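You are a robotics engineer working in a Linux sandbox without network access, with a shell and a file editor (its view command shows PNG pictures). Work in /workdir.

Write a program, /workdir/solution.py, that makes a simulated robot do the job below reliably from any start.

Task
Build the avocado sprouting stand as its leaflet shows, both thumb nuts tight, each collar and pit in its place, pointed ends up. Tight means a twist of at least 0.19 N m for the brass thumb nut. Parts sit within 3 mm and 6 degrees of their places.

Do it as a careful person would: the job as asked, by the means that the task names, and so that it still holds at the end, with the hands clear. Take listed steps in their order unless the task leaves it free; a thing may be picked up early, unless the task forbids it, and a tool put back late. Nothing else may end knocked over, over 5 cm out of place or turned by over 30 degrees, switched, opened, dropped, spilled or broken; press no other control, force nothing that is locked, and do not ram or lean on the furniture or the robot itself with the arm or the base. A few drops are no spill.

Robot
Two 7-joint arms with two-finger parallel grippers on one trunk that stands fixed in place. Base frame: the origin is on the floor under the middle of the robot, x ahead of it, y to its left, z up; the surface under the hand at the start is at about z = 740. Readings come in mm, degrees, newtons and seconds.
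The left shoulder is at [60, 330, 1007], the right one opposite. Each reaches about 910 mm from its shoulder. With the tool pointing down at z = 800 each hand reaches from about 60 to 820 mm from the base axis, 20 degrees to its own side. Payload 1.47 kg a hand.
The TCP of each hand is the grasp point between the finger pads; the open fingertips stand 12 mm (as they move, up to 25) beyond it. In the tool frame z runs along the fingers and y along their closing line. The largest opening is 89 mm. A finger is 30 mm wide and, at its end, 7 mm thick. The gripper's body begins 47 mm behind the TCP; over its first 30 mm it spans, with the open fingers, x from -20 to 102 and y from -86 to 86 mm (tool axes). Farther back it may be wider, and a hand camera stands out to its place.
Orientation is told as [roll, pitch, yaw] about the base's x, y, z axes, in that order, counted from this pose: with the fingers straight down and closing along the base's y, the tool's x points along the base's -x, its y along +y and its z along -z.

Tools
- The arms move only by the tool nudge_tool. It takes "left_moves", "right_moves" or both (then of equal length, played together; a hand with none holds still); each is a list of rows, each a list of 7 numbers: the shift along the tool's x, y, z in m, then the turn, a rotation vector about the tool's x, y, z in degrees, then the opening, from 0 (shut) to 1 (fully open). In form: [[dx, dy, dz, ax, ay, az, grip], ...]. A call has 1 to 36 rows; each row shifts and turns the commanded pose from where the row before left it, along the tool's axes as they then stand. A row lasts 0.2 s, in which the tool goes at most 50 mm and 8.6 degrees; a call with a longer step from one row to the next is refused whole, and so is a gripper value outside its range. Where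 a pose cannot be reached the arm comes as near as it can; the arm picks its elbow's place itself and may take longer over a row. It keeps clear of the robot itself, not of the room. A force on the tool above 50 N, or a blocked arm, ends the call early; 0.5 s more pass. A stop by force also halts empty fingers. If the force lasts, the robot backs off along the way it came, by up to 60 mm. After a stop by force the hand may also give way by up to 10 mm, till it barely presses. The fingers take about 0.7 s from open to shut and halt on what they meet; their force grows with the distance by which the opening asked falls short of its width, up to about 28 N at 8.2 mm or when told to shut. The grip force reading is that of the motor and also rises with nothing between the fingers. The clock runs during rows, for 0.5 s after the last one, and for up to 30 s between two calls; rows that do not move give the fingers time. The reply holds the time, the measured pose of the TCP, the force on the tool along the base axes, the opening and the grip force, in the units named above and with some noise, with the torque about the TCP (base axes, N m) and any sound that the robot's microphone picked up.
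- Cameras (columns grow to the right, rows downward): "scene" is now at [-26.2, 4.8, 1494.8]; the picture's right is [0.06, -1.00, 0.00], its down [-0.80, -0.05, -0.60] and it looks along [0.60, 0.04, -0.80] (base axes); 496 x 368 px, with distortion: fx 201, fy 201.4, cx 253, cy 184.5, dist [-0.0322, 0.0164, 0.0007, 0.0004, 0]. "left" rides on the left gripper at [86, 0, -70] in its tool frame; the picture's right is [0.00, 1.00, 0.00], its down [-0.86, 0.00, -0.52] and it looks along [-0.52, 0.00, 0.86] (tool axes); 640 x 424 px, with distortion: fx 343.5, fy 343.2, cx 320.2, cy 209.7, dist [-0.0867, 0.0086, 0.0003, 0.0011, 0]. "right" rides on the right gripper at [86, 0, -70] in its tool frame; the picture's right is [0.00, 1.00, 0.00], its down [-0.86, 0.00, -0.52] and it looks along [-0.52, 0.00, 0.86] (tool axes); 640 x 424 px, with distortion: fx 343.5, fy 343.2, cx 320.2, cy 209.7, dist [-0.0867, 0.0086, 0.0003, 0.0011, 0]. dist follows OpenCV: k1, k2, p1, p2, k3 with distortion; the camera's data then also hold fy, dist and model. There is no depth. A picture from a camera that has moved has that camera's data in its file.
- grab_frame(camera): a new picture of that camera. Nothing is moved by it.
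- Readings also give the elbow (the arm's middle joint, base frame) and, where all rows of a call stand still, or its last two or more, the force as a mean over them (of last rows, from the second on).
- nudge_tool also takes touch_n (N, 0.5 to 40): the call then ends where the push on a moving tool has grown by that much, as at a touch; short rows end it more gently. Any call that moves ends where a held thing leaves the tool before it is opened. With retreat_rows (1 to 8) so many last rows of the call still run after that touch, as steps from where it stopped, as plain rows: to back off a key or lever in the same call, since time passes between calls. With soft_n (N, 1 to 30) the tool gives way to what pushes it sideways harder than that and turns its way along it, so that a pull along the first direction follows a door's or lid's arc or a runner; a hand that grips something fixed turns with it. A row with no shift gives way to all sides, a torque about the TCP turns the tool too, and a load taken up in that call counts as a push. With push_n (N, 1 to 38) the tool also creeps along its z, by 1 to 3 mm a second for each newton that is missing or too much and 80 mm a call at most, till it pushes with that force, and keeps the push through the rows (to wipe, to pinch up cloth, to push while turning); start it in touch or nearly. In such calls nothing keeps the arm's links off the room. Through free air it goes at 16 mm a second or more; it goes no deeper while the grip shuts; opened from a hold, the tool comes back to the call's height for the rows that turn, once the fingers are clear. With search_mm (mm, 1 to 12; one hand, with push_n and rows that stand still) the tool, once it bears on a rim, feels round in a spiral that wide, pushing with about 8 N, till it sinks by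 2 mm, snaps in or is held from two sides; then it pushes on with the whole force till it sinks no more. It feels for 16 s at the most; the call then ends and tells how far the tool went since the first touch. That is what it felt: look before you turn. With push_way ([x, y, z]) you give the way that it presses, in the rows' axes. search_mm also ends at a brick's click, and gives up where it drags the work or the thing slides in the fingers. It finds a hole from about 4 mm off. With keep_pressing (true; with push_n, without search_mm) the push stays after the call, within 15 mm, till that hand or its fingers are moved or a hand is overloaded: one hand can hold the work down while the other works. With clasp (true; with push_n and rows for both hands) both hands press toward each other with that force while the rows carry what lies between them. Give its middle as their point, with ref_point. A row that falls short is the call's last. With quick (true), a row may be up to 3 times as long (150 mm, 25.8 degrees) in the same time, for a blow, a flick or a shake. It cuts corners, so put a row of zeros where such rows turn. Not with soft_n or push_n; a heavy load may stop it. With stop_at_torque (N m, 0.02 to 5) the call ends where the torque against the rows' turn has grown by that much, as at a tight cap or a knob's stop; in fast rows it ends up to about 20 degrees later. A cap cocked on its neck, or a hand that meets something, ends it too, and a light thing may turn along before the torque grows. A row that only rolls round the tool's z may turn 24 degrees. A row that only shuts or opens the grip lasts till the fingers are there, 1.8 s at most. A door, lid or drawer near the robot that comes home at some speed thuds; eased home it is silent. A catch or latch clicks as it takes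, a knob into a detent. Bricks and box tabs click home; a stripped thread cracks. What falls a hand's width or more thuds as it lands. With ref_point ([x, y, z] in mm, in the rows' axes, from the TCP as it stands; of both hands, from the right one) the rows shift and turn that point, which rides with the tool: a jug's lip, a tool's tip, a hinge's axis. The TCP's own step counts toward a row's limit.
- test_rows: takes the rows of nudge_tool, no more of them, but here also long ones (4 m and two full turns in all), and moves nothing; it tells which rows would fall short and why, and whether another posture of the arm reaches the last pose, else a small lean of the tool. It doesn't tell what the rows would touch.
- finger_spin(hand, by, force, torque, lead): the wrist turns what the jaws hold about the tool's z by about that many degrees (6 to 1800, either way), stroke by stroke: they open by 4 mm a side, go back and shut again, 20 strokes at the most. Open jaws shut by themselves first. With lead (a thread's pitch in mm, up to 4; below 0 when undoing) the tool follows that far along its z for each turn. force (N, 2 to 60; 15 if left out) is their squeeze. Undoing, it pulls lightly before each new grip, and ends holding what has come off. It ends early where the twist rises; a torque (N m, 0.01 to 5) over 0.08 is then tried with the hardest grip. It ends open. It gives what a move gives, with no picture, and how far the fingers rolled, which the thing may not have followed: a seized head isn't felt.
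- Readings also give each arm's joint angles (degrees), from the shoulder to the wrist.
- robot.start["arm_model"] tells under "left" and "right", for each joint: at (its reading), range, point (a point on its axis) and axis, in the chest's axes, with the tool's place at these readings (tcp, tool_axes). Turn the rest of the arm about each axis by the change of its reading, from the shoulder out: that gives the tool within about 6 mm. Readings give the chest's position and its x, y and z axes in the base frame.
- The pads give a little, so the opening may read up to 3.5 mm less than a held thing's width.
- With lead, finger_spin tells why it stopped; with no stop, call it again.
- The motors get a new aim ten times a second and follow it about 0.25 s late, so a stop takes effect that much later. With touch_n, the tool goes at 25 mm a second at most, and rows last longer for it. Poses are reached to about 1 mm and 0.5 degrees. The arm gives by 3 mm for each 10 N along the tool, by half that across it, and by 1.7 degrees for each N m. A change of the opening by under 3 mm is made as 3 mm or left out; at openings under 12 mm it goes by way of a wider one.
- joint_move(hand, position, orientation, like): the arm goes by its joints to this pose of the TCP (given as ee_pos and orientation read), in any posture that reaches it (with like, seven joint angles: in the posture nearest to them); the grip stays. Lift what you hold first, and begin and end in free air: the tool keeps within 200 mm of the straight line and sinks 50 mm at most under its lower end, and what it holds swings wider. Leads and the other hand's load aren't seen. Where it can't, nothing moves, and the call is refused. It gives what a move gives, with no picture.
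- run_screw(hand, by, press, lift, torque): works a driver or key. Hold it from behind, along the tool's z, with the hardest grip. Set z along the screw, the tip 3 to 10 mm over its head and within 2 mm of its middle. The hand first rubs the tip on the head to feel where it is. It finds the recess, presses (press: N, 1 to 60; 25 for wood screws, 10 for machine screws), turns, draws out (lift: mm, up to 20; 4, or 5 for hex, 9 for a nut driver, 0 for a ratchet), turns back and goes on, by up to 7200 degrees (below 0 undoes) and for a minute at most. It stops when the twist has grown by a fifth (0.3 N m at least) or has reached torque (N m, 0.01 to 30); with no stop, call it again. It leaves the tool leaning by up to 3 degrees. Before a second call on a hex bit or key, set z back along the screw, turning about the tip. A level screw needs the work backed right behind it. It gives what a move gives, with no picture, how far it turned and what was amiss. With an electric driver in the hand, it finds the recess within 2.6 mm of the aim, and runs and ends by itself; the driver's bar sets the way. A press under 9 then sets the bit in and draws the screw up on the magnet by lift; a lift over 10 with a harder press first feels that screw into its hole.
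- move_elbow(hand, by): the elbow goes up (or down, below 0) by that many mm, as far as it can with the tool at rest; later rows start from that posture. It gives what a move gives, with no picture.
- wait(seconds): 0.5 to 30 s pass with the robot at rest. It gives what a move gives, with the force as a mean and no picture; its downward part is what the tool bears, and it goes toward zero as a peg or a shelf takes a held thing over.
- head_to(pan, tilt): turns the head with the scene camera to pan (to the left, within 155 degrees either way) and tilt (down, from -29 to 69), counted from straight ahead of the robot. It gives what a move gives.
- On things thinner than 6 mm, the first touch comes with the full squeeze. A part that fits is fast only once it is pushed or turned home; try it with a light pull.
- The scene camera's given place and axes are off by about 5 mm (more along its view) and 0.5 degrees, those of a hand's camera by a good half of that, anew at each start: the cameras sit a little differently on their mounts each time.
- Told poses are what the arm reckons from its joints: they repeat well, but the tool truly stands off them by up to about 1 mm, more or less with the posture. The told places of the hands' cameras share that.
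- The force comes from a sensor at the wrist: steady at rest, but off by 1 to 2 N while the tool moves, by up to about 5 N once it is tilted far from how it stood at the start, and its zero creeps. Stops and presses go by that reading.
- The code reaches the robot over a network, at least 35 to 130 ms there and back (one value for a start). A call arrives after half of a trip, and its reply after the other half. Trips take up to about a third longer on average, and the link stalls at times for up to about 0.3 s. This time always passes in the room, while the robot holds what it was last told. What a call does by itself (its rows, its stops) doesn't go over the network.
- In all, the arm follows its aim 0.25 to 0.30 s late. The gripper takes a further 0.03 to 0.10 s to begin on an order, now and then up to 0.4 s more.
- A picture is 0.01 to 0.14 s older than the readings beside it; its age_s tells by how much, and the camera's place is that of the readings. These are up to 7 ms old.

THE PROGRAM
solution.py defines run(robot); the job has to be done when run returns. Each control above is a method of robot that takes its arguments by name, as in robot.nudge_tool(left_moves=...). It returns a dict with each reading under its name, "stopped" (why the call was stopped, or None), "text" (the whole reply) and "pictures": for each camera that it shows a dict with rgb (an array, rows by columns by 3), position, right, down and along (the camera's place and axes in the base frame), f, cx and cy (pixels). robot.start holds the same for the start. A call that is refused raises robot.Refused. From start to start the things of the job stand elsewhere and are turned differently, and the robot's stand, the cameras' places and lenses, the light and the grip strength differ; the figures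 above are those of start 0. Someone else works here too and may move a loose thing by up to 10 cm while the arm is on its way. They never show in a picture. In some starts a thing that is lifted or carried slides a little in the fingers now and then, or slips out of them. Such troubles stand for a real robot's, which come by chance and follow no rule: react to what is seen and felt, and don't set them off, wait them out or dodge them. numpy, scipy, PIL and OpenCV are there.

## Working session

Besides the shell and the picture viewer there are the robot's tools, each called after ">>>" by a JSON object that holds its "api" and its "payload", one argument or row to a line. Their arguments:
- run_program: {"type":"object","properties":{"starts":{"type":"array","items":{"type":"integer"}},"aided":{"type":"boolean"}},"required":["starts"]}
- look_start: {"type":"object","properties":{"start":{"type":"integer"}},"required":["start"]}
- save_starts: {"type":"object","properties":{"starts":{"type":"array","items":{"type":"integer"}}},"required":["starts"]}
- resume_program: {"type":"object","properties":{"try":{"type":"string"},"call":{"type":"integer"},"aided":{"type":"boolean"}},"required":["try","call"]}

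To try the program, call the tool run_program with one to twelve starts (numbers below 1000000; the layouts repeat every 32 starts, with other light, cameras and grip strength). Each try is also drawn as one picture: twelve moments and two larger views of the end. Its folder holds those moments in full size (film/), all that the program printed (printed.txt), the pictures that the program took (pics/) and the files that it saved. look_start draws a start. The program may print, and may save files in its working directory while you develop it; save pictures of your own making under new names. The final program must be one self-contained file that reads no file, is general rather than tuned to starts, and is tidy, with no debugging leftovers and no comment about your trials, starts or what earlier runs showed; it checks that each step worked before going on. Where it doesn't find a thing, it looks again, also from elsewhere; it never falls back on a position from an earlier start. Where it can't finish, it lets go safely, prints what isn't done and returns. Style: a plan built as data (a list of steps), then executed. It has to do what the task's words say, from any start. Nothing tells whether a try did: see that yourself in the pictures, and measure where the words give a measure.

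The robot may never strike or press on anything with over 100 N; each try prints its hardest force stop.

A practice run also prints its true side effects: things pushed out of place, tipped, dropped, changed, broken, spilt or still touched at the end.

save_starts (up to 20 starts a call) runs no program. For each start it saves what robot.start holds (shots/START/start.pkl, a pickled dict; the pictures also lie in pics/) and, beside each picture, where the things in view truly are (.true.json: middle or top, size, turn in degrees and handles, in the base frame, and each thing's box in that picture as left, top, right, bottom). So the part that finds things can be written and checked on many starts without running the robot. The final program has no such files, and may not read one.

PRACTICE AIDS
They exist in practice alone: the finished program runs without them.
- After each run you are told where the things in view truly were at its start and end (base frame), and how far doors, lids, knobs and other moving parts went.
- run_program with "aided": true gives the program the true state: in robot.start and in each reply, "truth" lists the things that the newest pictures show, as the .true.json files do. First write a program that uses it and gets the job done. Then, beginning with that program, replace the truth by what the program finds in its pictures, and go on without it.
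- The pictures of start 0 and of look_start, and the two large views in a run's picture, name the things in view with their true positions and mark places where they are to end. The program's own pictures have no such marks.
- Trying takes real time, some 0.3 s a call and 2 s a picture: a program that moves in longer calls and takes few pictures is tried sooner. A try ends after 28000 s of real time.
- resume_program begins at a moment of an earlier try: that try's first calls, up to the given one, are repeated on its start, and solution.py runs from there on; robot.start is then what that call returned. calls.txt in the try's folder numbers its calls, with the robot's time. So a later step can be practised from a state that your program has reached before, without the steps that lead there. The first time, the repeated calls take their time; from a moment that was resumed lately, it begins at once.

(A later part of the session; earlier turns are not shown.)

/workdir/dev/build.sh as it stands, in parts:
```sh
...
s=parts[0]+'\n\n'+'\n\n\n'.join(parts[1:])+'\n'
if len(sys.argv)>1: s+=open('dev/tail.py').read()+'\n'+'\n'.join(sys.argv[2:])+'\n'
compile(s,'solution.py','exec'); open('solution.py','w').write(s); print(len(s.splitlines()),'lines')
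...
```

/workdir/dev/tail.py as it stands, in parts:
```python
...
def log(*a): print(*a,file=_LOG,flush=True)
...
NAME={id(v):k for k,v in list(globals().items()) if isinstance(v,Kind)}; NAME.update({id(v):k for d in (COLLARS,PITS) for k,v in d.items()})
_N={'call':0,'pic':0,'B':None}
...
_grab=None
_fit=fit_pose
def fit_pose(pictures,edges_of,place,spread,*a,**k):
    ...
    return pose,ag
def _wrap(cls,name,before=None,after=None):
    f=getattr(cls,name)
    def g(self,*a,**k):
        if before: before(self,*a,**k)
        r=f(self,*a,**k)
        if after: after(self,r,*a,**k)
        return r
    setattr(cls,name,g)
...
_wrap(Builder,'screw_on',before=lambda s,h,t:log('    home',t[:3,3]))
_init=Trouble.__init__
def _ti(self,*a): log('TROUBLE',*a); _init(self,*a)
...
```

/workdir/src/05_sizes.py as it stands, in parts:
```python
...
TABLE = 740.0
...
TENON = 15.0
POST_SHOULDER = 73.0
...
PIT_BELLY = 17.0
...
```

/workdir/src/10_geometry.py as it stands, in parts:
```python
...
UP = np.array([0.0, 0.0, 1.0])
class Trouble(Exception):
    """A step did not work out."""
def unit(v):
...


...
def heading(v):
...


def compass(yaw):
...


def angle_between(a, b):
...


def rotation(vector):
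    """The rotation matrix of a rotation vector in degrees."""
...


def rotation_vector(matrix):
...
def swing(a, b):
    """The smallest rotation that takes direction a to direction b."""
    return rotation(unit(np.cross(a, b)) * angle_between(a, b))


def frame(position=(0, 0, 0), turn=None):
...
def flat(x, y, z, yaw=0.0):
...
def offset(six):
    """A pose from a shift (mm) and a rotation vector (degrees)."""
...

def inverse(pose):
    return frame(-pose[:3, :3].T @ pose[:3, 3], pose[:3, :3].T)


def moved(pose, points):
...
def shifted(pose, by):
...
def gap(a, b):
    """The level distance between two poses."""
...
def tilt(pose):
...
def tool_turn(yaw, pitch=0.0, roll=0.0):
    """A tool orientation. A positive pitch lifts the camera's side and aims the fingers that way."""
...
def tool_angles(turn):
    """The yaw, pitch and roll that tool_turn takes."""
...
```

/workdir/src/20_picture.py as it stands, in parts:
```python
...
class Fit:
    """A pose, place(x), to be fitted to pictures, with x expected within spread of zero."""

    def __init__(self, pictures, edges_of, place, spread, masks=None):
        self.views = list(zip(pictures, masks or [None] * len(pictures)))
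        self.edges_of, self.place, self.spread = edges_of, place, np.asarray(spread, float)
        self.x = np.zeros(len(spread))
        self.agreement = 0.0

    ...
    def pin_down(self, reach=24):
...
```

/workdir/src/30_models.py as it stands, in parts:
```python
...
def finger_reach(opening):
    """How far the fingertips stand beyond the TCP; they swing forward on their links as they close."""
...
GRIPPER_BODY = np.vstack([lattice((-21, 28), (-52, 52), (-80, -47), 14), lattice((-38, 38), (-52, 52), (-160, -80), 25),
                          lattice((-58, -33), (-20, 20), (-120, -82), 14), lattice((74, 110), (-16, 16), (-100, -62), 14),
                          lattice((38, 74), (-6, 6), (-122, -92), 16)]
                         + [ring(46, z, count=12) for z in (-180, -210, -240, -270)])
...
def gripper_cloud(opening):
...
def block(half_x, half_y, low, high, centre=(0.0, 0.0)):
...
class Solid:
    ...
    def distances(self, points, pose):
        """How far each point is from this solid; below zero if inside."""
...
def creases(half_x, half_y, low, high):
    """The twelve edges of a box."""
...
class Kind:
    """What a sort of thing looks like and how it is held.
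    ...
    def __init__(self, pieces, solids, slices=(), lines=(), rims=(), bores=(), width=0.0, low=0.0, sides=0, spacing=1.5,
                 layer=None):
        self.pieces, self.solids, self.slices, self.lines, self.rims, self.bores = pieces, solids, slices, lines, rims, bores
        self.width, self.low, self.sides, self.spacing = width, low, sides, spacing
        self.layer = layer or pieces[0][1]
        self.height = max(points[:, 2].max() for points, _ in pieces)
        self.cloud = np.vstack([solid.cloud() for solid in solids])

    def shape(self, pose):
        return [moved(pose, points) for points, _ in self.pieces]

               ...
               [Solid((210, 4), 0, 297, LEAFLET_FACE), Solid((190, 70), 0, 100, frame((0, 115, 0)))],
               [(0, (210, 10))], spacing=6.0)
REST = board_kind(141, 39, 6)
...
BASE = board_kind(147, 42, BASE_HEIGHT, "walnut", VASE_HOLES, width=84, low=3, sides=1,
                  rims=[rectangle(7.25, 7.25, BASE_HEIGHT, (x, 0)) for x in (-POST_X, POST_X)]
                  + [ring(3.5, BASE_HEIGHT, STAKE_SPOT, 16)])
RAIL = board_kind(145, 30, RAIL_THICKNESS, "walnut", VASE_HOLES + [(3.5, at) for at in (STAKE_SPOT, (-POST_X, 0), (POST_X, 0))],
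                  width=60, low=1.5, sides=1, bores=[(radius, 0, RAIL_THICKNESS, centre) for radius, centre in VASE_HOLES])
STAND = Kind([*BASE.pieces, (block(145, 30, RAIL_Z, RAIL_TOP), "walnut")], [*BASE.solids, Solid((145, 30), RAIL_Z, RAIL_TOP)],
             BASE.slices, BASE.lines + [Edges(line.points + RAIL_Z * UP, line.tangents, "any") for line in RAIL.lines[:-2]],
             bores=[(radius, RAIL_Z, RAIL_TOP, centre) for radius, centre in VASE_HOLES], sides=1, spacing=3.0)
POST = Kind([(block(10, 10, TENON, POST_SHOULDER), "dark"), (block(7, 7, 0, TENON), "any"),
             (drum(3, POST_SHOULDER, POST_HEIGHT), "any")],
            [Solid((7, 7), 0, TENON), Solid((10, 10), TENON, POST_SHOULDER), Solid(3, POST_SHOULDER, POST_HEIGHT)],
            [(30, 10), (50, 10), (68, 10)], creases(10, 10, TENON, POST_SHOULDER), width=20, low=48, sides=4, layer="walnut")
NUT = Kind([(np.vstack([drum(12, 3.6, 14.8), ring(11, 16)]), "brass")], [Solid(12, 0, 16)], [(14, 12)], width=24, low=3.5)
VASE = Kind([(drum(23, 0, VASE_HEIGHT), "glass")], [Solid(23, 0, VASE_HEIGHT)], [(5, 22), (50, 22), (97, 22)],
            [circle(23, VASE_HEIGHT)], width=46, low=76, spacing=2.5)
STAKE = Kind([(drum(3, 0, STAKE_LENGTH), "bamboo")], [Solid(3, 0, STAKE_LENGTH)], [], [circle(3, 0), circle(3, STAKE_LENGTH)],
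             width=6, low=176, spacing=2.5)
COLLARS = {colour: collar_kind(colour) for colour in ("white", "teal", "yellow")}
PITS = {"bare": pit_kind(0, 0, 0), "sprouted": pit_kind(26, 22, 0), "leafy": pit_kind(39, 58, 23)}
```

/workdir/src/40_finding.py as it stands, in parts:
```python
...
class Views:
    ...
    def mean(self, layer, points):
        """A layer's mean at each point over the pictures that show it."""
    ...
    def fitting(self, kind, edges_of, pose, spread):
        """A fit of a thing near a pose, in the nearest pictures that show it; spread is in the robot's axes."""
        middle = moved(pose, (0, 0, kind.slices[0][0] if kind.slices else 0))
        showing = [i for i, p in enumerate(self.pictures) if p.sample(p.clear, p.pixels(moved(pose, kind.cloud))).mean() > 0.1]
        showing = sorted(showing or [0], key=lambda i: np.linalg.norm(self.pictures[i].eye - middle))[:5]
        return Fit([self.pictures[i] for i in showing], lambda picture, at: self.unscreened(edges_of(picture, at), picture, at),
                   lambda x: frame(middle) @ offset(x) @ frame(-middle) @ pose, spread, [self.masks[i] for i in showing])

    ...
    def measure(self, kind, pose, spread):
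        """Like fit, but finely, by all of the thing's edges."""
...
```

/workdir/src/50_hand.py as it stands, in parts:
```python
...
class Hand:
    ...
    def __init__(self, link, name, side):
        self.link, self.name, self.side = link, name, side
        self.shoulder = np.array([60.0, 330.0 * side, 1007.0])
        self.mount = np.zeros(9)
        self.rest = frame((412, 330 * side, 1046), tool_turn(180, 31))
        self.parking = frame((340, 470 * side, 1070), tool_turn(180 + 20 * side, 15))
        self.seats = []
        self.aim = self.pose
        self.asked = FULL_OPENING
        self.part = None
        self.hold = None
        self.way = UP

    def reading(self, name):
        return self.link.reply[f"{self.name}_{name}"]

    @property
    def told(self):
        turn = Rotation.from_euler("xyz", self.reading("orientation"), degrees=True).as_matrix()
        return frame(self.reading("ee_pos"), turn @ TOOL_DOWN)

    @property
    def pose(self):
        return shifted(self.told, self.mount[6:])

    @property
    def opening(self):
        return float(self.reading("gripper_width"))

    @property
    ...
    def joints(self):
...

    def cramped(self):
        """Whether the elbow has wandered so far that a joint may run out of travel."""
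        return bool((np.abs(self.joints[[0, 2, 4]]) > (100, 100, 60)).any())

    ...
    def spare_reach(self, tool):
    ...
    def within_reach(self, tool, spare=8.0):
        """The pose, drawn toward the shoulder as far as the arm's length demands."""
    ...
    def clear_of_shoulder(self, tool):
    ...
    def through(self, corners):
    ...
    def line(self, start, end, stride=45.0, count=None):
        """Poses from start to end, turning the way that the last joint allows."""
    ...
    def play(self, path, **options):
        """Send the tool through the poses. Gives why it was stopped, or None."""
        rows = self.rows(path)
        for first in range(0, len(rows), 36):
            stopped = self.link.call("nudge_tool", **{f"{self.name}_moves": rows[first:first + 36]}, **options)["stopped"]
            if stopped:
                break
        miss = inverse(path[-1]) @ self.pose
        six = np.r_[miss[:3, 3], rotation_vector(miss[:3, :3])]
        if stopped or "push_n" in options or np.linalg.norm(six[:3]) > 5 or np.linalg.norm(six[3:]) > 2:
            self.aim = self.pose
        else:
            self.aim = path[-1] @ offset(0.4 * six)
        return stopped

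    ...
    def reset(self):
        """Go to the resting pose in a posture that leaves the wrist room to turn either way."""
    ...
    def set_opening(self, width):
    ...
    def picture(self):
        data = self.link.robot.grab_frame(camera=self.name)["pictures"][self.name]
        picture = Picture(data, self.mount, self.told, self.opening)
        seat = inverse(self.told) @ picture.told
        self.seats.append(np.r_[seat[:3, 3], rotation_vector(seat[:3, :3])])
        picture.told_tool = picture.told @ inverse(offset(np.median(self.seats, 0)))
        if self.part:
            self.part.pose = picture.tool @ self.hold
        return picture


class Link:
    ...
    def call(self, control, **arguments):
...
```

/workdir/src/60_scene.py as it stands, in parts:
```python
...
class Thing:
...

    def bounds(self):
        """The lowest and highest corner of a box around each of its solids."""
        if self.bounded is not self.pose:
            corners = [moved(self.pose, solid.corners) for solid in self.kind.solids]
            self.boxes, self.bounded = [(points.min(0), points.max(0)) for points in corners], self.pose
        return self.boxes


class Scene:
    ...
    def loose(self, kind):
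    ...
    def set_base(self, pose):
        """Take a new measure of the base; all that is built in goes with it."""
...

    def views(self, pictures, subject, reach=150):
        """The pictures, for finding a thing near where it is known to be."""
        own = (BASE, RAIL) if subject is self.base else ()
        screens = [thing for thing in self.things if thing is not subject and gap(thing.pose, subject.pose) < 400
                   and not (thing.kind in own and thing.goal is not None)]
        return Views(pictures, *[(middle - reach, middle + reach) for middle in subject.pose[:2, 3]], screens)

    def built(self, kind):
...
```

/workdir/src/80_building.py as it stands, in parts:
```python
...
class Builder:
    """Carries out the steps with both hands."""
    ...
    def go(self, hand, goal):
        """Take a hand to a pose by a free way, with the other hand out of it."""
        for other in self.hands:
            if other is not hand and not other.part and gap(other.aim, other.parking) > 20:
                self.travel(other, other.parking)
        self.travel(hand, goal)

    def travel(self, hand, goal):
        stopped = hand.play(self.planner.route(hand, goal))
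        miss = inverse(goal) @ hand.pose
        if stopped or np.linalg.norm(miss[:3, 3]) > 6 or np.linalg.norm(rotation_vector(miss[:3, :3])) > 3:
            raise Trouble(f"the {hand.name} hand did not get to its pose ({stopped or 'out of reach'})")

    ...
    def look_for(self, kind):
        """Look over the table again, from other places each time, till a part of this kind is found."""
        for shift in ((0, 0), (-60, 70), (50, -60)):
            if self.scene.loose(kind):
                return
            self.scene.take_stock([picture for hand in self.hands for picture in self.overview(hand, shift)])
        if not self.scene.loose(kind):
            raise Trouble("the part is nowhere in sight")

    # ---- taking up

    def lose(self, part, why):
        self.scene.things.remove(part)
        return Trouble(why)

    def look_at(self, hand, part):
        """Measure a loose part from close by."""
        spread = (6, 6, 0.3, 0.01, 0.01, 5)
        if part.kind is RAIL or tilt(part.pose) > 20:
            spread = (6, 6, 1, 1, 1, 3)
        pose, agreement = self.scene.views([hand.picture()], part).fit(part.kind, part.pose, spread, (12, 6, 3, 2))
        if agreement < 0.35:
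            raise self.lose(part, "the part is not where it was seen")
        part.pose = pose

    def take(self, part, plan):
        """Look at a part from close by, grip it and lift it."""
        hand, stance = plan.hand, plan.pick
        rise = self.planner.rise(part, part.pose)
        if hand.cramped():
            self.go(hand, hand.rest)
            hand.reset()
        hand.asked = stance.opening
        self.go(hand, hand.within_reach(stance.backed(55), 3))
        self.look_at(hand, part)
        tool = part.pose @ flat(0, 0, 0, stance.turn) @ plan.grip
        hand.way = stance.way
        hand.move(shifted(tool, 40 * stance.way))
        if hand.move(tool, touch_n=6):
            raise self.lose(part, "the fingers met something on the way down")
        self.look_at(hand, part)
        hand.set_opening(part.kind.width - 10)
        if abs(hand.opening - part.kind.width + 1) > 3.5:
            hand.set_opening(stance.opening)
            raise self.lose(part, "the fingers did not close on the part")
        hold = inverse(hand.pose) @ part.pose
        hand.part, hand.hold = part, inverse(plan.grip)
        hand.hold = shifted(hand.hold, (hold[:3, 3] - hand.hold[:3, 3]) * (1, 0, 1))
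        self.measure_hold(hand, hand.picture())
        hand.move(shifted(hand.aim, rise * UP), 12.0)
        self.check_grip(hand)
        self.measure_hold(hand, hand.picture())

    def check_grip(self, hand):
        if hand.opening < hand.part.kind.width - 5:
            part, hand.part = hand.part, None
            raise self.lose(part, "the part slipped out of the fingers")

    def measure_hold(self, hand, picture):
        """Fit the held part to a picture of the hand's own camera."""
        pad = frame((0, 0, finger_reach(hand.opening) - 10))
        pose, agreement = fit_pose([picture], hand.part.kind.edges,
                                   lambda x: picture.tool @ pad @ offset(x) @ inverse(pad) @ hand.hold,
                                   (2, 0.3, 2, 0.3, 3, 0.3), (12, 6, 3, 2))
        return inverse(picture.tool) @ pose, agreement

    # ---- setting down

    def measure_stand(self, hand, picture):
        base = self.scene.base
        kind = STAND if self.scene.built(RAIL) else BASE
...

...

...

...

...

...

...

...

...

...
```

```bash
cd /workdir && cat > src/70_planning.py <<'E'
# ---------------------------------------------------------------- planning


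def grip_on(kind, pitch, along=0.0, lying=False):
    """The tool's pose in a part's frame when it holds the part with this pitch."""
    cos, sin = math.cos(math.radians(pitch)), abs(math.sin(math.radians(pitch)))
    aside = -np.clip(pitch / 4, -7, 7) if kind.height < 30 else 0.0
    height = kind.low + 10 * cos + (15 - abs(aside)) * sin
    if kind.layer == "pit":
        height = min(height, PIT_BELLY + 12)
    if lying:
        along += math.copysign(max(0.0, 10 * sin + (15 - abs(aside)) * cos + 0.5 - kind.width / 2), pitch)
    turn = tool_turn(0, pitch)
    return frame((along, 0, height) - turn @ (aside, 0, finger_reach(kind.width) - 10), turn)


def cheapest(options):
    return min(filter(None, options), key=lambda option: option.cost, default=None)


class Stance:
    """One way for a hand to be at a part: the tool's pose, how wide the fingers are and which way they leave."""

    def __init__(self, cost, turn, tool, opening, way):
        self.cost, self.turn, self.tool, self.opening, self.way = cost, turn, tool, opening, way


class Move:
    """How one hand takes a part up and sets it down, in its place (final) or on the table."""

    def __init__(self, part, goal, hand, grip, pick, place, cost):
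        self.part, self.goal, self.hand, self.grip, self.pick, self.place, self.cost = part, goal, hand, grip, pick, place, cost
        self.final = True


class Planner:
    EASY = 60.0
    HOPELESS = 170.0

    def __init__(self, scene, hands):
        self.scene, self.hands = scene, hands

    def rise(self, part, pose):
        """How far a part has to go up from a pose to be free."""
        cloud = moved(pose, part.kind.cloud)
        return next((z for z in range(10, 130, 4) if self.scene.clearance(cloud + z * UP, part) > 8), 130)

    def in_the_way(self, part, pose):
        """The loose parts that lie in or over a part's room at this pose."""
        cloud = moved(pose, part.kind.cloud) + np.arange(8, 90, 8)[:, None, None] * UP
        return [thing for thing, distance in self.scene.distances(cloud.reshape(-1, 3), part).items()
                if distance < -1 and thing.movable and thing.pose[2, 3] > pose[2, 3] - thing.kind.width
                and not (part.kind is RAIL and thing.kind in COLLARS.values())]

    def crowding(self, part, pose, tool, opening, way):
        """What it costs to bring the gripper this way to this pose."""
        points = moved(tool, gripper_cloud(round(opening))) + np.array([0, 12, 30, 60])[:, None, None] * way
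        room = [3 * (points[0, :, 2].min() - TABLE - 1)]
        if room[0] > 0.5:
            room += [distance - 2 * (thing.goal is None and distance < 12)
                     for thing, distance in self.scene.distances(points.reshape(-1, 3), part, 12.0).items()]
        if part.kind is PITS["leafy"]:
            room.append(part.kind.solids[-1].distance(points.reshape(-1, 3), pose))
        if part.kind.height > 60:
            room.append(part.kind.solids[-1 - (part.kind is PITS["leafy"])].distance(
                points[:, -len(GRIPPER_BODY):].reshape(-1, 3), pose) + 4)
        if min(room) < 0.5:
            return math.inf
        return sum((12 - distance) ** 2 / 10 + 20 / distance - 20 / 12 for distance in room if distance < 12)

    def stance(self, hand, part, pose, grip, turns, rise, limit):
        """The best stance among these turns about the part's axis that costs less than limit, or None."""
        options = []
        for turn in turns:
            tool = pose @ flat(0, 0, 0, turn) @ grip
            slant = angle_between(tool[:3, 2], -UP)
            if slant < (82 if tool[2, 3] > TABLE + 150 else 72):
                spare, twist = hand.spare_reach(shifted(tool, rise * UP)), abs(hand.twist(tool))
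                if spare > 4 and twist < (150 if slant < 25 else 110):
                    options.append(((slant / 12) ** 2 + (twist / 60) ** 2 + 60 / spare, turn, tool))
        best = None
        for effort, turn, tool in sorted(options, key=lambda option: option[0]):
            for room, narrowness in ((22, 0), (12, 3)):
                for way in (UP, -tool[:3, 2])[:1 + (tool[2, 2] > -0.99)]:
                    if effort + narrowness < limit - 0.5:
                        cost = effort + narrowness + self.crowding(part, pose, tool, part.kind.width + room, way)
                        if cost < limit:
                            best, limit = Stance(cost, turn, tool, part.kind.width + room, way), cost
        return best

    def grips(self, part):
        """The grips on a part, each with the turns about its axis in which it may be used and a cost of its own."""
        kind = part.kind
        if kind is RAIL:
            return [(flat(0, 0, 0, turn) @ grip_on(kind, pitch, along), (0,), abs(along) / 4)
                    for along in (0, 20, -20, 39, -39) for pitch in (0, 15, -15) for turn in (0, 180)]
        lying = tilt(part.pose) > 45
        pitches = (60, 50, 70, 40, 80, 90) if lying else (40, 50, 60, 70) if kind is PITS["leafy"] else (0, 10, 20, 30, 40)
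        if lying and kind is STAKE:
            pitches = (80, 70, 90)
        return [(grip_on(kind, pitch, lying=lying), range(0, 360, 90 if kind.sides else 10 if lying else 15), 0.0)
                for size in pitches for pitch in {size, -size}]

    def transfer(self, part, goal, upright_tool=False, limit=HOPELESS):
        """The best way to take a part from where it is to a goal with one hand, or None."""
        if self.in_the_way(part, part.pose) or self.in_the_way(part, goal):
            return None
        rises = self.rise(part, part.pose), self.rise(part, goal)
        best = None
        for grip, turns, cost in self.grips(part):
            for hand in self.hands if grip[2, 2] < -0.999 or not upright_tool else ():
                pick = self.stance(hand, part, part.pose, grip, turns, rises[0], limit - cost)
                place = pick and self.stance(hand, part, goal, grip, turns, rises[1], limit - cost - pick.cost)
                if place:
                    best = Move(part, goal, hand, grip, pick, place, cost + pick.cost + place.cost)
                    limit = best.cost
        return best

    def can_be_taken(self, part):
        rise = self.rise(part, part.pose)
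        return not self.in_the_way(part, part.pose) and any(
            self.stance(hand, part, part.pose, grip, turns, rise, self.HOPELESS)
            for grip, turns, _ in self.grips(part) for hand in self.hands)

    def free_spots(self, part, shun=()):
        """Poses on the open table, far from those to shun, where a part can be set down; the roomiest first."""
        poses = [flat(0, 0, 0, heading(part.pose[:, 0]))]
        if part.kind in (STAKE, POST, *PITS.values()):
            poses = [flat(0, 0, 0, yaw) @ part.kind.lying() for yaw in range(0, 360, 45)]
        spots = []
        for x in range(360, 721, 40):
            for y in range(-400, 401, 40):
                for pose in poses if all(gap(frame((x, y, 0)), other) > 150 for other in shun) else ():
                    pose = shifted(pose, (x, y, TABLE))
                    cloud = moved(pose, part.kind.cloud)
                    room = min([self.scene.inland(cloud[::5]) - 30, 70, *self.scene.distances(cloud, part, 70.0).values()])
                    if room > 15:
                        spots.append((pose, room - math.hypot(x - 500, y) / 12))
        return [pose for pose, _ in sorted(spots, key=second, reverse=True)]

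    def aside(self, part, shun=(), onward=lambda: 0.0):
        """A move to a free spot on the table, with the cost of going on from there."""
        start, found = part.pose, []
        for spot in self.free_spots(part, shun)[:120] if self.can_be_taken(part) else ():
            part.pose = spot
            rest = onward()
            part.pose = start
            move = rest is not None and self.transfer(part, spot)
            if move:
                move.final, move.cost = False, move.cost + rest + 20
                found.append(move)
                if move.cost < self.EASY or len(found) > 5:
                    break
        return cheapest(found)

    def next_move(self, parts, goal, upright_tool):
        """The move that best brings one of these parts nearer to the goal: straight there, by way of the table,
        or the move of another part that is in the way."""

        def straight(part):
            move = self.transfer(part, goal, upright_tool)
            return move and move.cost

        def own_move(part):
            move = self.transfer(part, goal, upright_tool)
            if move and move.cost < self.EASY or self.in_the_way(part, goal):
                return move
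            return cheapest([move, self.aside(part, onward=lambda: straight(part))])

        best = cheapest(self.transfer(part, goal, upright_tool, self.EASY) for part in parts) or cheapest(map(own_move, parts))
        for part in parts if not best or best.cost > 2 * self.EASY else ():
            for other in self.scene.neighbours((part.pose, goal), part)[:4]:
                self.scene.things.remove(other)
                freed = own_move(part)
                self.scene.things.append(other)
                if freed and (not best or freed.cost + 40 < best.cost):
                    best = cheapest([best, self.aside(other, (part.pose, freed.goal, goal), lambda: freed.cost)])
        if not best:
            raise Trouble("no hand can take the part to its place")
        return best

    def route(self, hand, goal):
        """Poses that take a hand, with what it holds, to a goal over all that is in the way."""
        cloud = gripper_cloud(round(max(hand.asked, hand.opening)))
        if hand.part:
            cloud = np.vstack([cloud, moved(hand.hold, hand.part.kind.cloud)])

        def clearance(pose):
            return self.scene.clearance(moved(pose, cloud), hand.part)

        start = hand.aim
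        ends = [min(16.0, clearance(pose) - 1) for pose in (start, goal)]
        lowest = max(start[2, 3], goal[2, 3])
        best = None
        for height in np.arange(lowest, max(1200, lowest + 1), 25):
            above = [hand.within_reach(shifted(pose, (height - pose[2, 3]) * UP)) for pose in (start, goal)]
            for retreat in (0, 120, -70):
                middle = shifted(hand.line(*above, count=2)[0], (-retreat, 0, 0))
                corners = [start, above[0], hand.within_reach(hand.clear_of_shoulder(middle)), above[1], goal]
                legs = [hand.line(a, b, 15.0) for a, b in zip(corners, corners[1:])]
                slack = math.inf
                for leg, need in zip(legs, (ends[0], 16.0, 16.0, ends[1])):
                    for pose in leg:
                        slack = min(slack, clearance(pose) - need)
                        if best and slack <= best[0]:
                            break
                if not best or slack > best[0]:
                    best = slack, corners
                if slack >= 0:
                    return hand.through(corners)
        if best[0] < -12:
            raise Trouble("there is no free way for the hand")
        return hand.through(best[1])
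E
python - <<'E'
s=open('src/60_scene.py').read()
s=s.replace('''    def bounds(self):
''','''    @property
    def movable(self):
        return self.goal is None and self.kind.width > 0 and self.kind is not BASE

    def bounds(self):
''')
s=s.replace('''    def views(self''','''    def inland(self, points):
        """How far the points keep from the table's edge."""
        return min(cv2.pointPolygonTest(self.table, tuple(map(float, point[:2])), True) for point in points)

    def neighbours(self, poses, without):
        """The loose parts near any of these poses, the nearest first."""
        near = self.distances(np.array([pose[:3, 3] + 30 * UP for pose in poses]), without, 130.0)
        return sorted((thing for thing, distance in near.items() if thing.movable and distance < 130), key=near.get)

    def views(self''')
open('src/60_scene.py','w').write(s)
s=open('src/30_models.py').read()
s=s.replace('''    def shape(self, pose):
''','''        self.middle = PIT_BELLY if self.layer == "pit" else float(np.mean([np.ptp(pieces[0][0][:, 2]) / 2 + pieces[0][0][:, 2].min()]))

    def lying(self):
        """Its pose on its side, pointing along x, with its middle over the origin."""
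        return frame((-self.middle, 0, self.width / 2), rotation((0, 90, 0)))

    def shape(self, pose):
''').replace("solid in solids])\n\n        self.middle","solid in solids])\n        self.middle").replace("float(np.mean([np.ptp(pieces[0][0][:, 2]) / 2 + pieces[0][0][:, 2].min()]))","(pieces[0][0][:, 2].min() + pieces[0][0][:, 2].max()) / 2")
s=s.replace('''POST = Kind([(block(10, 10, TENON, POST_SHOULDER), "dark"), (block(7, 7, 0, TENON), "any"),''','''POST = Kind([(block(9.8, 9.8, TENON, POST_SHOULDER), "dark"), (block(6.8, 6.8, 1, TENON), "any"),''').replace("creases(10, 10, TENON, POST_SHOULDER)","creases(9.8, 9.8, TENON, POST_SHOULDER)").replace("low=76, spacing","low=78, spacing")
open('src/30_models.py','w').write(s)
s=open('src/40_finding.py').read()
s=s.replace('''        middle = moved(pose, (0, 0, kind.slices[0][0] if kind.slices else 0))
''','''        middle = moved(pose, (0, 0, kind.middle))

        def place(x):
            trial = frame(middle) @ offset(x) @ frame(-middle) @ pose
            return trial if kind.sides else frame(trial[:3, 3], swing(pose[:3, 2], trial[:3, 2]) @ pose[:3, :3])

''').replace("lambda x: frame(middle) @ offset(x) @ frame(-middle) @ pose, spread,","place, spread,")
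open('src/40_finding.py','w').write(s)
s=open('src/30_models.py').read()
s=s.replace("[(0, (210, 10))], spacing=6.0)","[(0, (210, 10))], sides=1, spacing=6.0)")
open('src/30_models.py','w').write(s)
s=open('src/10_geometry.py').read()
s=s.replace('''    return rotation(unit(np.cross(a, b)) * angle_between(a, b))''','''    axis = np.cross(a, b)
    return rotation(unit(axis) * math.degrees(math.atan2(np.linalg.norm(axis), np.dot(a, b))))''')
open('src/10_geometry.py','w').write(s)

s=open('src/80_building.py').read()
i=s.index('    # ---- taking up')
s=s[:i]+'''    # ---- taking up

    def lose(self, part, why):
        self.scene.things.remove(part)
        return Trouble(why)

    def look_at(self, hand, part):
        """Measure a loose part from close by. Gives how far it is from where it was thought to be."""
        kind = part.kind
        spread = np.array([6, 6, 0.05, 0.01, 0.01, 4])
        if kind is RAIL or tilt(part.pose) > 3:
            spread[2:5] = 1.5
        views = self.scene.views([hand.picture()], part)
        rough, by_colour = views.fit(kind, part.pose, spread, (12, 6, 3, 2))
        pose, by_edges = views.measure(kind, rough if by_colour > 0.3 else part.pose, np.minimum(spread, 1.5))
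        if by_colour < 0.15 or by_colour + by_edges < 0.95:
            raise self.lose(part, "the part is not where it was seen")
        before, part.pose = part.pose, pose
        return float(np.linalg.norm(moved(pose, (0, 0, kind.low)) - moved(before, (0, 0, kind.low))))

    def take(self, move):
        """Look at a part from close by, grip it and lift it."""
        hand, part, stance = move.hand, move.part, move.pick
        hand.asked = stance.opening
        self.go(hand, hand.within_reach(shifted(stance.tool, 55 * stance.way), 3))
        if self.look_at(hand, part) > 8:
            raise Trouble("the part has shifted")
        tool = part.pose @ flat(0, 0, 0, stance.turn) @ move.grip
        hand.way_out = stance.way
        hand.move(shifted(tool, 40 * stance.way))
        if hand.move(tool, touch_n=6) and hand.pose[2, 3] > tool[2, 3] + 2:
            raise self.lose(part, "the fingers met something on the way down")
        if self.look_at(hand, part) > 4:
            raise Trouble("the part has shifted")
        hand.set_opening(part.kind.width - 10)
        if not hand.holds(part):
            hand.set_opening(stance.opening)
            raise self.lose(part, "the fingers did not close on the part")
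        pad, planned = hand.pad(), inverse(move.grip)
        slip = inverse(pad) @ inverse(hand.pose) @ part.pose @ flat(0, 0, 0, stance.turn) @ move.grip @ pad
        free = float(part.kind.layer == "pit")
        hand.part, hand.way_out = part, None
        hand.hold = pad @ offset(as_six(slip) * (1, 0, 1, free, 1, free)) @ inverse(pad) @ planned
        hand.hold, _ = self.measure_hold(hand, hand.picture(), 1.5, 0.05, 0.05)
        part.origin = part.pose = hand.pose @ hand.hold
        hand.move(shifted(hand.aim, self.planner.rise(part, part.pose) * UP), 12.0)
        self.check_grip(hand)

    def check_grip(self, hand):
        if hand.part and not hand.holds(hand.part):
            part, hand.part = hand.part, None
            raise self.lose(part, "the part slipped out of the fingers")

    def measure_hold(self, hand, picture, level, down, pitch):
        """Fit the held part to a picture of the hand's own camera, given how far it may have gone between the pads."""
        pad = hand.pad()
        egg = 10.0 if hand.part.kind is PITS["leafy"] else 1.0
        fit = Fit([picture], hand.part.kind.all_edges, lambda x: picture.tool @ pad @ offset(x) @ inverse(pad) @ hand.hold,
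                  (level, 0.2, down, 0.15 * egg, pitch, 0.15 * egg)).pin_down(30)
        fit.x *= (1, 0, 1, egg > 1, 1, egg > 1)
        return inverse(picture.tool) @ fit.pose, fit.agreement

    def watch_hold(self, hand, picture):
        """Notice whether the held part has slid in the fingers. Gives how far."""
        kind = hand.part.kind
        sunk, agreement = self.measure_hold(hand, picture, 0.05, 5, 3)
        anyhow, better = self.measure_hold(hand, picture, 4, 5, 6)
        hold = anyhow if better > agreement + 0.06 or kind is PITS["leafy"] else sunk
        slide = float(np.linalg.norm(moved(hold, kind.cloud) - moved(hand.hold, kind.cloud), axis=1).max())
        if slide > 1.5 or kind is STAKE:
            hand.hold = hold
        return slide

    # ---- setting down

    def measure_stand(self, picture):
        base = self.scene.base
        kind = STAND if self.scene.built(RAIL) else BASE
        pose, agreement = self.scene.views([picture], base).measure(kind, base.pose, (2, 2, 0.01, 0.01, 0.01, 0.8))
        if agreement > 0.5:
            self.scene.set_base(pose)
        return agreement

    def let_go(self, hand, stance):
        part, hand.part = hand.part, None
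        part.pose = hand.pose @ hand.hold
        hand.set_opening(stance.opening)
        hand.way_out = stance.way
        self.withdraw(hand)

    def withdraw(self, hand):
        if hand.way_out is not None:
            hand.move(hand.within_reach(shifted(hand.aim, 55 * hand.way_out), 3), 20.0)
            hand.way_out = None

    def lower(self, hand, tool, step):
        """Lower the held part into its seat, feeling for each hole whose rim it meets. Gives whether it is home."""
        hand.move(shifted(tool, (step.depth + 4) * UP), 20.0)
        for _ in range(2):
            hand.move(shifted(hand.aim, (tool[2, 3] - 8 - hand.aim[2, 3]) * UP), touch_n=4)
            if hand.pose[2, 3] - tool[2, 3] < step.slack:
                return True
            hand.play([hand.aim] * 2, push_n=8, search_mm=2.5, push_way=[float(v) for v in -UP @ tool[:3, :3]])
        return hand.pose[2, 3] - tool[2, 3] < step.slack

    def put_down(self, move):
        hand = move.hand
        spot = move.goal @ flat(0, 0, 0, move.place.turn)
        self.go(hand, shifted(spot @ inverse(hand.hold), 25 * UP))
        self.watch_hold(hand, hand.picture())
        tool = spot @ inverse(hand.hold)
        hand.move(shifted(tool, 8 * UP), 20.0)
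        hand.move(shifted(tool, -5 * UP), 3.0, touch_n=3)
        self.let_go(hand, move.place)
        move.part.pose = shifted(move.part.pose, (spot[2, 3] - move.part.pose[2, 3]) * UP)

    def screw_on(self, hand, tool):
        hand.move(shifted(tool, 15 * UP), 20.0)
        hand.move(tool, touch_n=4)
        wrist = hand.joints[6]
        for _ in range(6):
            if self.link.call("finger_spin", hand=hand.name, by=1800, force=25, torque=0.25, lead=1.0)["stopped"]:
                break
        hand.aim = hand.pose
        hand.part.pose, hand.part = tool @ hand.hold, None
        hand.asked = 50
        hand.play([hand.aim] * 3 + [shifted(hand.aim, 55 * UP)])
        back = (hand.joints[6] - wrist) * hand.side
        hand.play([hand.aim @ flat(0, 0, 0, back * share) for share in (0.25, 0.5, 0.75, 1)])

    def put_in(self, move, step):
        hand, part = move.hand, move.part
        rise = self.planner.rise(part, move.goal)

        def tool():
            return self.scene.base.pose @ step.goal @ flat(0, 0, 0, move.place.turn) @ inverse(hand.hold)

        for attempt in range(3):
            self.go(hand, shifted(tool(), rise * UP - (75 * (step.kind is RAIL), 0, 0)))
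            picture = hand.picture()
            self.watch_hold(hand, picture)
            self.measure_stand(picture)
            if step.kind is RAIL:
                self.go(hand, shifted(tool(), rise * UP))
            if step.kind is NUT:
                self.screw_on(hand, tool())
                break
            if self.lower(hand, tool(), step):
                break
            hand.move(shifted(hand.aim, (tool()[2, 3] + rise - hand.aim[2, 3]) * UP), 12.0)
        else:
            raise Trouble("the part does not go into its place")
        if hand.part:
            self.let_go(hand, move.place)
        part.goal = step.goal
        self.measure_stand(hand.picture())

    def recover(self):
        """Get the hands free of whatever they were doing."""
        for hand in self.hands:
            self.withdraw(hand)
            if hand.part:
                raise Trouble("stuck with a part")

    def carry_out(self, step):
        for _ in range(7):
            try:
                self.look_for(step.kind)
                move = self.planner.next_move(self.scene.loose(step.kind), self.scene.base.pose @ step.goal, step.kind is NUT)
                self.take(move)
                if move.final:
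                    return self.put_in(move, step)
                self.put_down(move)
            except Trouble:
                self.recover()
        raise Trouble("too many attempts")
'''
s=s.replace('''        stopped = hand.play(self.planner.route(hand, goal))
''','''        stopped = hand.play(self.planner.route(hand, goal))
        self.check_grip(hand)
''').replace('''                self.travel(other, other.parking)
''','''                self.travel(other, other.parking)
        if hand.cramped() and not hand.part:
            self.travel(hand, hand.rest)
            hand.reset()
''')
open('src/80_building.py','w').write(s)
s=open('src/50_hand.py').read()
s=s.replace("self.way = UP","self.way_out = None").replace('''    def cramped(self):''','''    def holds(self, part):
        return -5 < self.opening - part.kind.width < 3 and self.asked < part.kind.width

    def pad(self):
        """The middle between the pads in the tool's frame, with y across them and z as far down as may be."""
        down = unit(-self.pose[2, :3] * (1, 0, 1))
        return frame((0, 0, finger_reach(self.opening) - 10), np.array([np.cross((0, 1, 0), down), (0, 1, 0), down]).T)

    def cramped(self):''')
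s=s.replace('''        miss = inverse(path[-1]) @ self.pose
        six = np.r_[miss[:3, 3], rotation_vector(miss[:3, :3])]
''','''        six = as_six(inverse(path[-1]) @ self.pose)
''').replace('''        seat = inverse(self.told) @ picture.told
        self.seats.append(np.r_[seat[:3, 3], rotation_vector(seat[:3, :3])])
''','''        self.seats.append(as_six(inverse(self.told) @ picture.told))
''')
open('src/50_hand.py','w').write(s)
s=open('src/10_geometry.py').read()
s=s.replace('''def inverse(pose):''','''def as_six(pose):
    return np.r_[pose[:3, 3], rotation_vector(pose[:3, :3])]


def inverse(pose):''')
open('src/10_geometry.py','w').write(s)

s=open('dev/tail.py').read()
i=s.index('_fit=fit_pose'); j=s.index('def _wrap')
s=s[:i]+s[j:]
s=s.replace("_init=Trouble","""def _lf(tag):
    def f(v,r,kind,pose,*a,**k):
        if _N.get('on') and len(v.pictures)<=3:
            c=(0,0,kind.low); log(f"    {tag} {NAME[id(kind)]} p{[p.n for p in v.pictures]} ag{r[1]:.2f} at{r[0][:3,3]} d{moved(r[0],c)-moved(pose,c)} r{rotation_vector(r[0][:3,:3]@pose[:3,:3].T)}")
    return f
_wrap(Views,'fit',after=_lf('fit')); _wrap(Views,'measure',after=_lf('meas'))
_wrap(Builder,'measure_hold',after=lambda s,r,h,p,*a:log(f"    hold p{p.n} {a} ag{r[1]:.2f}",as_six(inverse(h.pad())@r[0]@inverse(h.hold)@h.pad())))
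_wrap(Planner,'next_move',after=lambda s,m,*a:log(f"  MOVE {NAME[id(m.part.kind)]} {m.part.pose[:3,3]} {m.hand.name} final={m.final} to {m.goal[:3,3]} cost {m.cost:.0f}",*[f'{tool_angles(x.tool[:3,:3]).round()} c{x.cost:.0f}' for x in (m.pick,m.place)]))
_init=Trouble""")
open('dev/tail.py','w').write(s)
E
cat > dev/x_insert.py <<'E'
def _exp(self,hand,tool,step):
    move=_N['move']
    def T(): return self.scene.base.pose@step.goal@flat(0,0,0,move.place.turn)@inverse(hand.hold)
    _N['on']=False; _mh=Builder.measure_hold
    for mode in ('t12','soft','push'):
        for k,d in enumerate((0,.8,.8,1.5,1.5,2.2,2.2)):
            self.go(hand,shifted(T(),(step.depth+11)*UP)); p=hand.picture(); b0=self.scene.base.pose@step.goal; sl=self.watch_hold(hand,p); self.measure_stand(p)
            mv=(self.scene.base.pose@step.goal-b0)[:2,3]
            t=shifted(T(),d*compass(k*105)); hand.move(shifted(t,(step.depth+3)*UP),20.); e0=(hand.pose@hand.hold-T()@hand.hold)[:2,3]
            end=shifted(t,-4*UP)
            if mode=='t12': hand.move(end,2.5,touch_n=12)
            if mode=='soft': hand.move(end,2.5,touch_n=12,soft_n=1.5)
            if mode=='push':
                hand.move(end,2.5,touch_n=4)
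                if hand.pose[2,3]-t[2,3]>2: hand.play([hand.aim]*8,push_n=8,push_way=[float(v) for v in -UP@t[:3,:3]])
            log('EXP',mode,d,'prevmoved',mv,'slide %.1f'%sl,'err',e0,'->',(hand.pose@hand.hold-T()@hand.hold)[:3,3],hand.force)
            hand.move(shifted(hand.aim,(T()[2,3]+step.depth+11-hand.aim[2,3])*UP),8.)
    raise SystemError
Builder.lower=_exp
_wrap(Builder,'put_in',before=lambda s,m,st:_N.update(move=m))
E
python dev/resume.py 012_start5 0 0 "$(cat dev/x_insert.py)"
```

```text
1754 lines
try 012_start5 call [38]
```

>>> {"api": "resume_program", "payload": {
  "try": "012_start5",
  "call": 38
}}

```text
start 5: the program ran to its end; ended at 218 s after 119 calls; force stops 0; side effects: sprouter post1 is still touched; picture: runs/013_start5/film.png
truly, at the start (base frame, mm): sprouting stand base middle [634.0, 2.0, 751.0], turned -88.0 degrees; stand post middle [542.0, 249.0, 791.0], turned -97.0 degrees; stand post middle [535.0, 193.0, 791.0], turned -97.0 degrees; vase rail middle [458.0, -188.0, 744.0], turned -72.0 degrees; glass vase middle [437.0, 69.0, 790.0], turned 56.0 degrees; white pit collar middle [825.0, -295.0, 749.0], turned 7.0 degrees; bare avocado pit middle [678.0, -283.0, 809.0], turned -94.0 degrees; glass vase middle [727.0, 152.0, 790.0], turned 99.0 degrees; teal pit collar middle [739.0, -47.0, 749.0], turned -148.0 degrees; sprouted avocado pit middle [675.0, -343.0, 807.0], turned -94.0 degrees; glass vase middle [620.0, 212.0, 790.0], turned -35.0 degrees; yellow pit collar middle [563.0, -318.0, 749.0], turned -170.0 degrees; leafy avocado pit middle [568.0, -183.0, 758.0], turned 82.0 degrees; bamboo stake middle [672.0, -379.0, 852.0], turned -94.0 degrees; brass thumb nut middle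 [396.0, 199.0, 748.0], turned 111.0 degrees; brass thumb nut middle [577.0, 343.0, 748.0], turned -135.0 degrees
truly, at the end (base frame, mm): sprouting stand base middle [632.0, 2.0, 751.0], turned -86.0 degrees; stand post middle [542.0, 249.0, 791.0], turned -97.0 degrees; stand post middle [622.0, 128.0, 815.0], turned -86.0 degrees; vase rail middle [458.0, -188.0, 744.0], turned -72.0 degrees; glass vase middle [437.0, 69.0, 790.0], turned 56.0 degrees; white pit collar middle [825.0, -295.0, 749.0], turned 7.0 degrees; bare avocado pit middle [678.0, -283.0, 809.0], turned -94.0 degrees; glass vase middle [727.0, 152.0, 790.0], turned 99.0 degrees; teal pit collar middle [739.0, -47.0, 749.0], turned -148.0 degrees; sprouted avocado pit middle [675.0, -343.0, 807.0], turned -94.0 degrees; glass vase middle [620.0, 212.0, 790.0], turned -35.0 degrees; yellow pit collar middle [563.0, -318.0, 749.0], turned -170.0 degrees; leafy avocado pit middle [568.0, -183.0, 758.0], turned 82.0 degrees; bamboo stake middle [672.0, -379.0, 852.0], turned -94.0 degrees; brass thumb nut middle [396.0, 199.0, 748.0], turned 111.0 degrees; brass thumb nut middle [577.0, 343.0, 748.0], turned -135.0 degrees
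^^^^^^^^^^^^^^
  File "solution.py", line 1752, in _exp
    raise SystemError
SystemError
```

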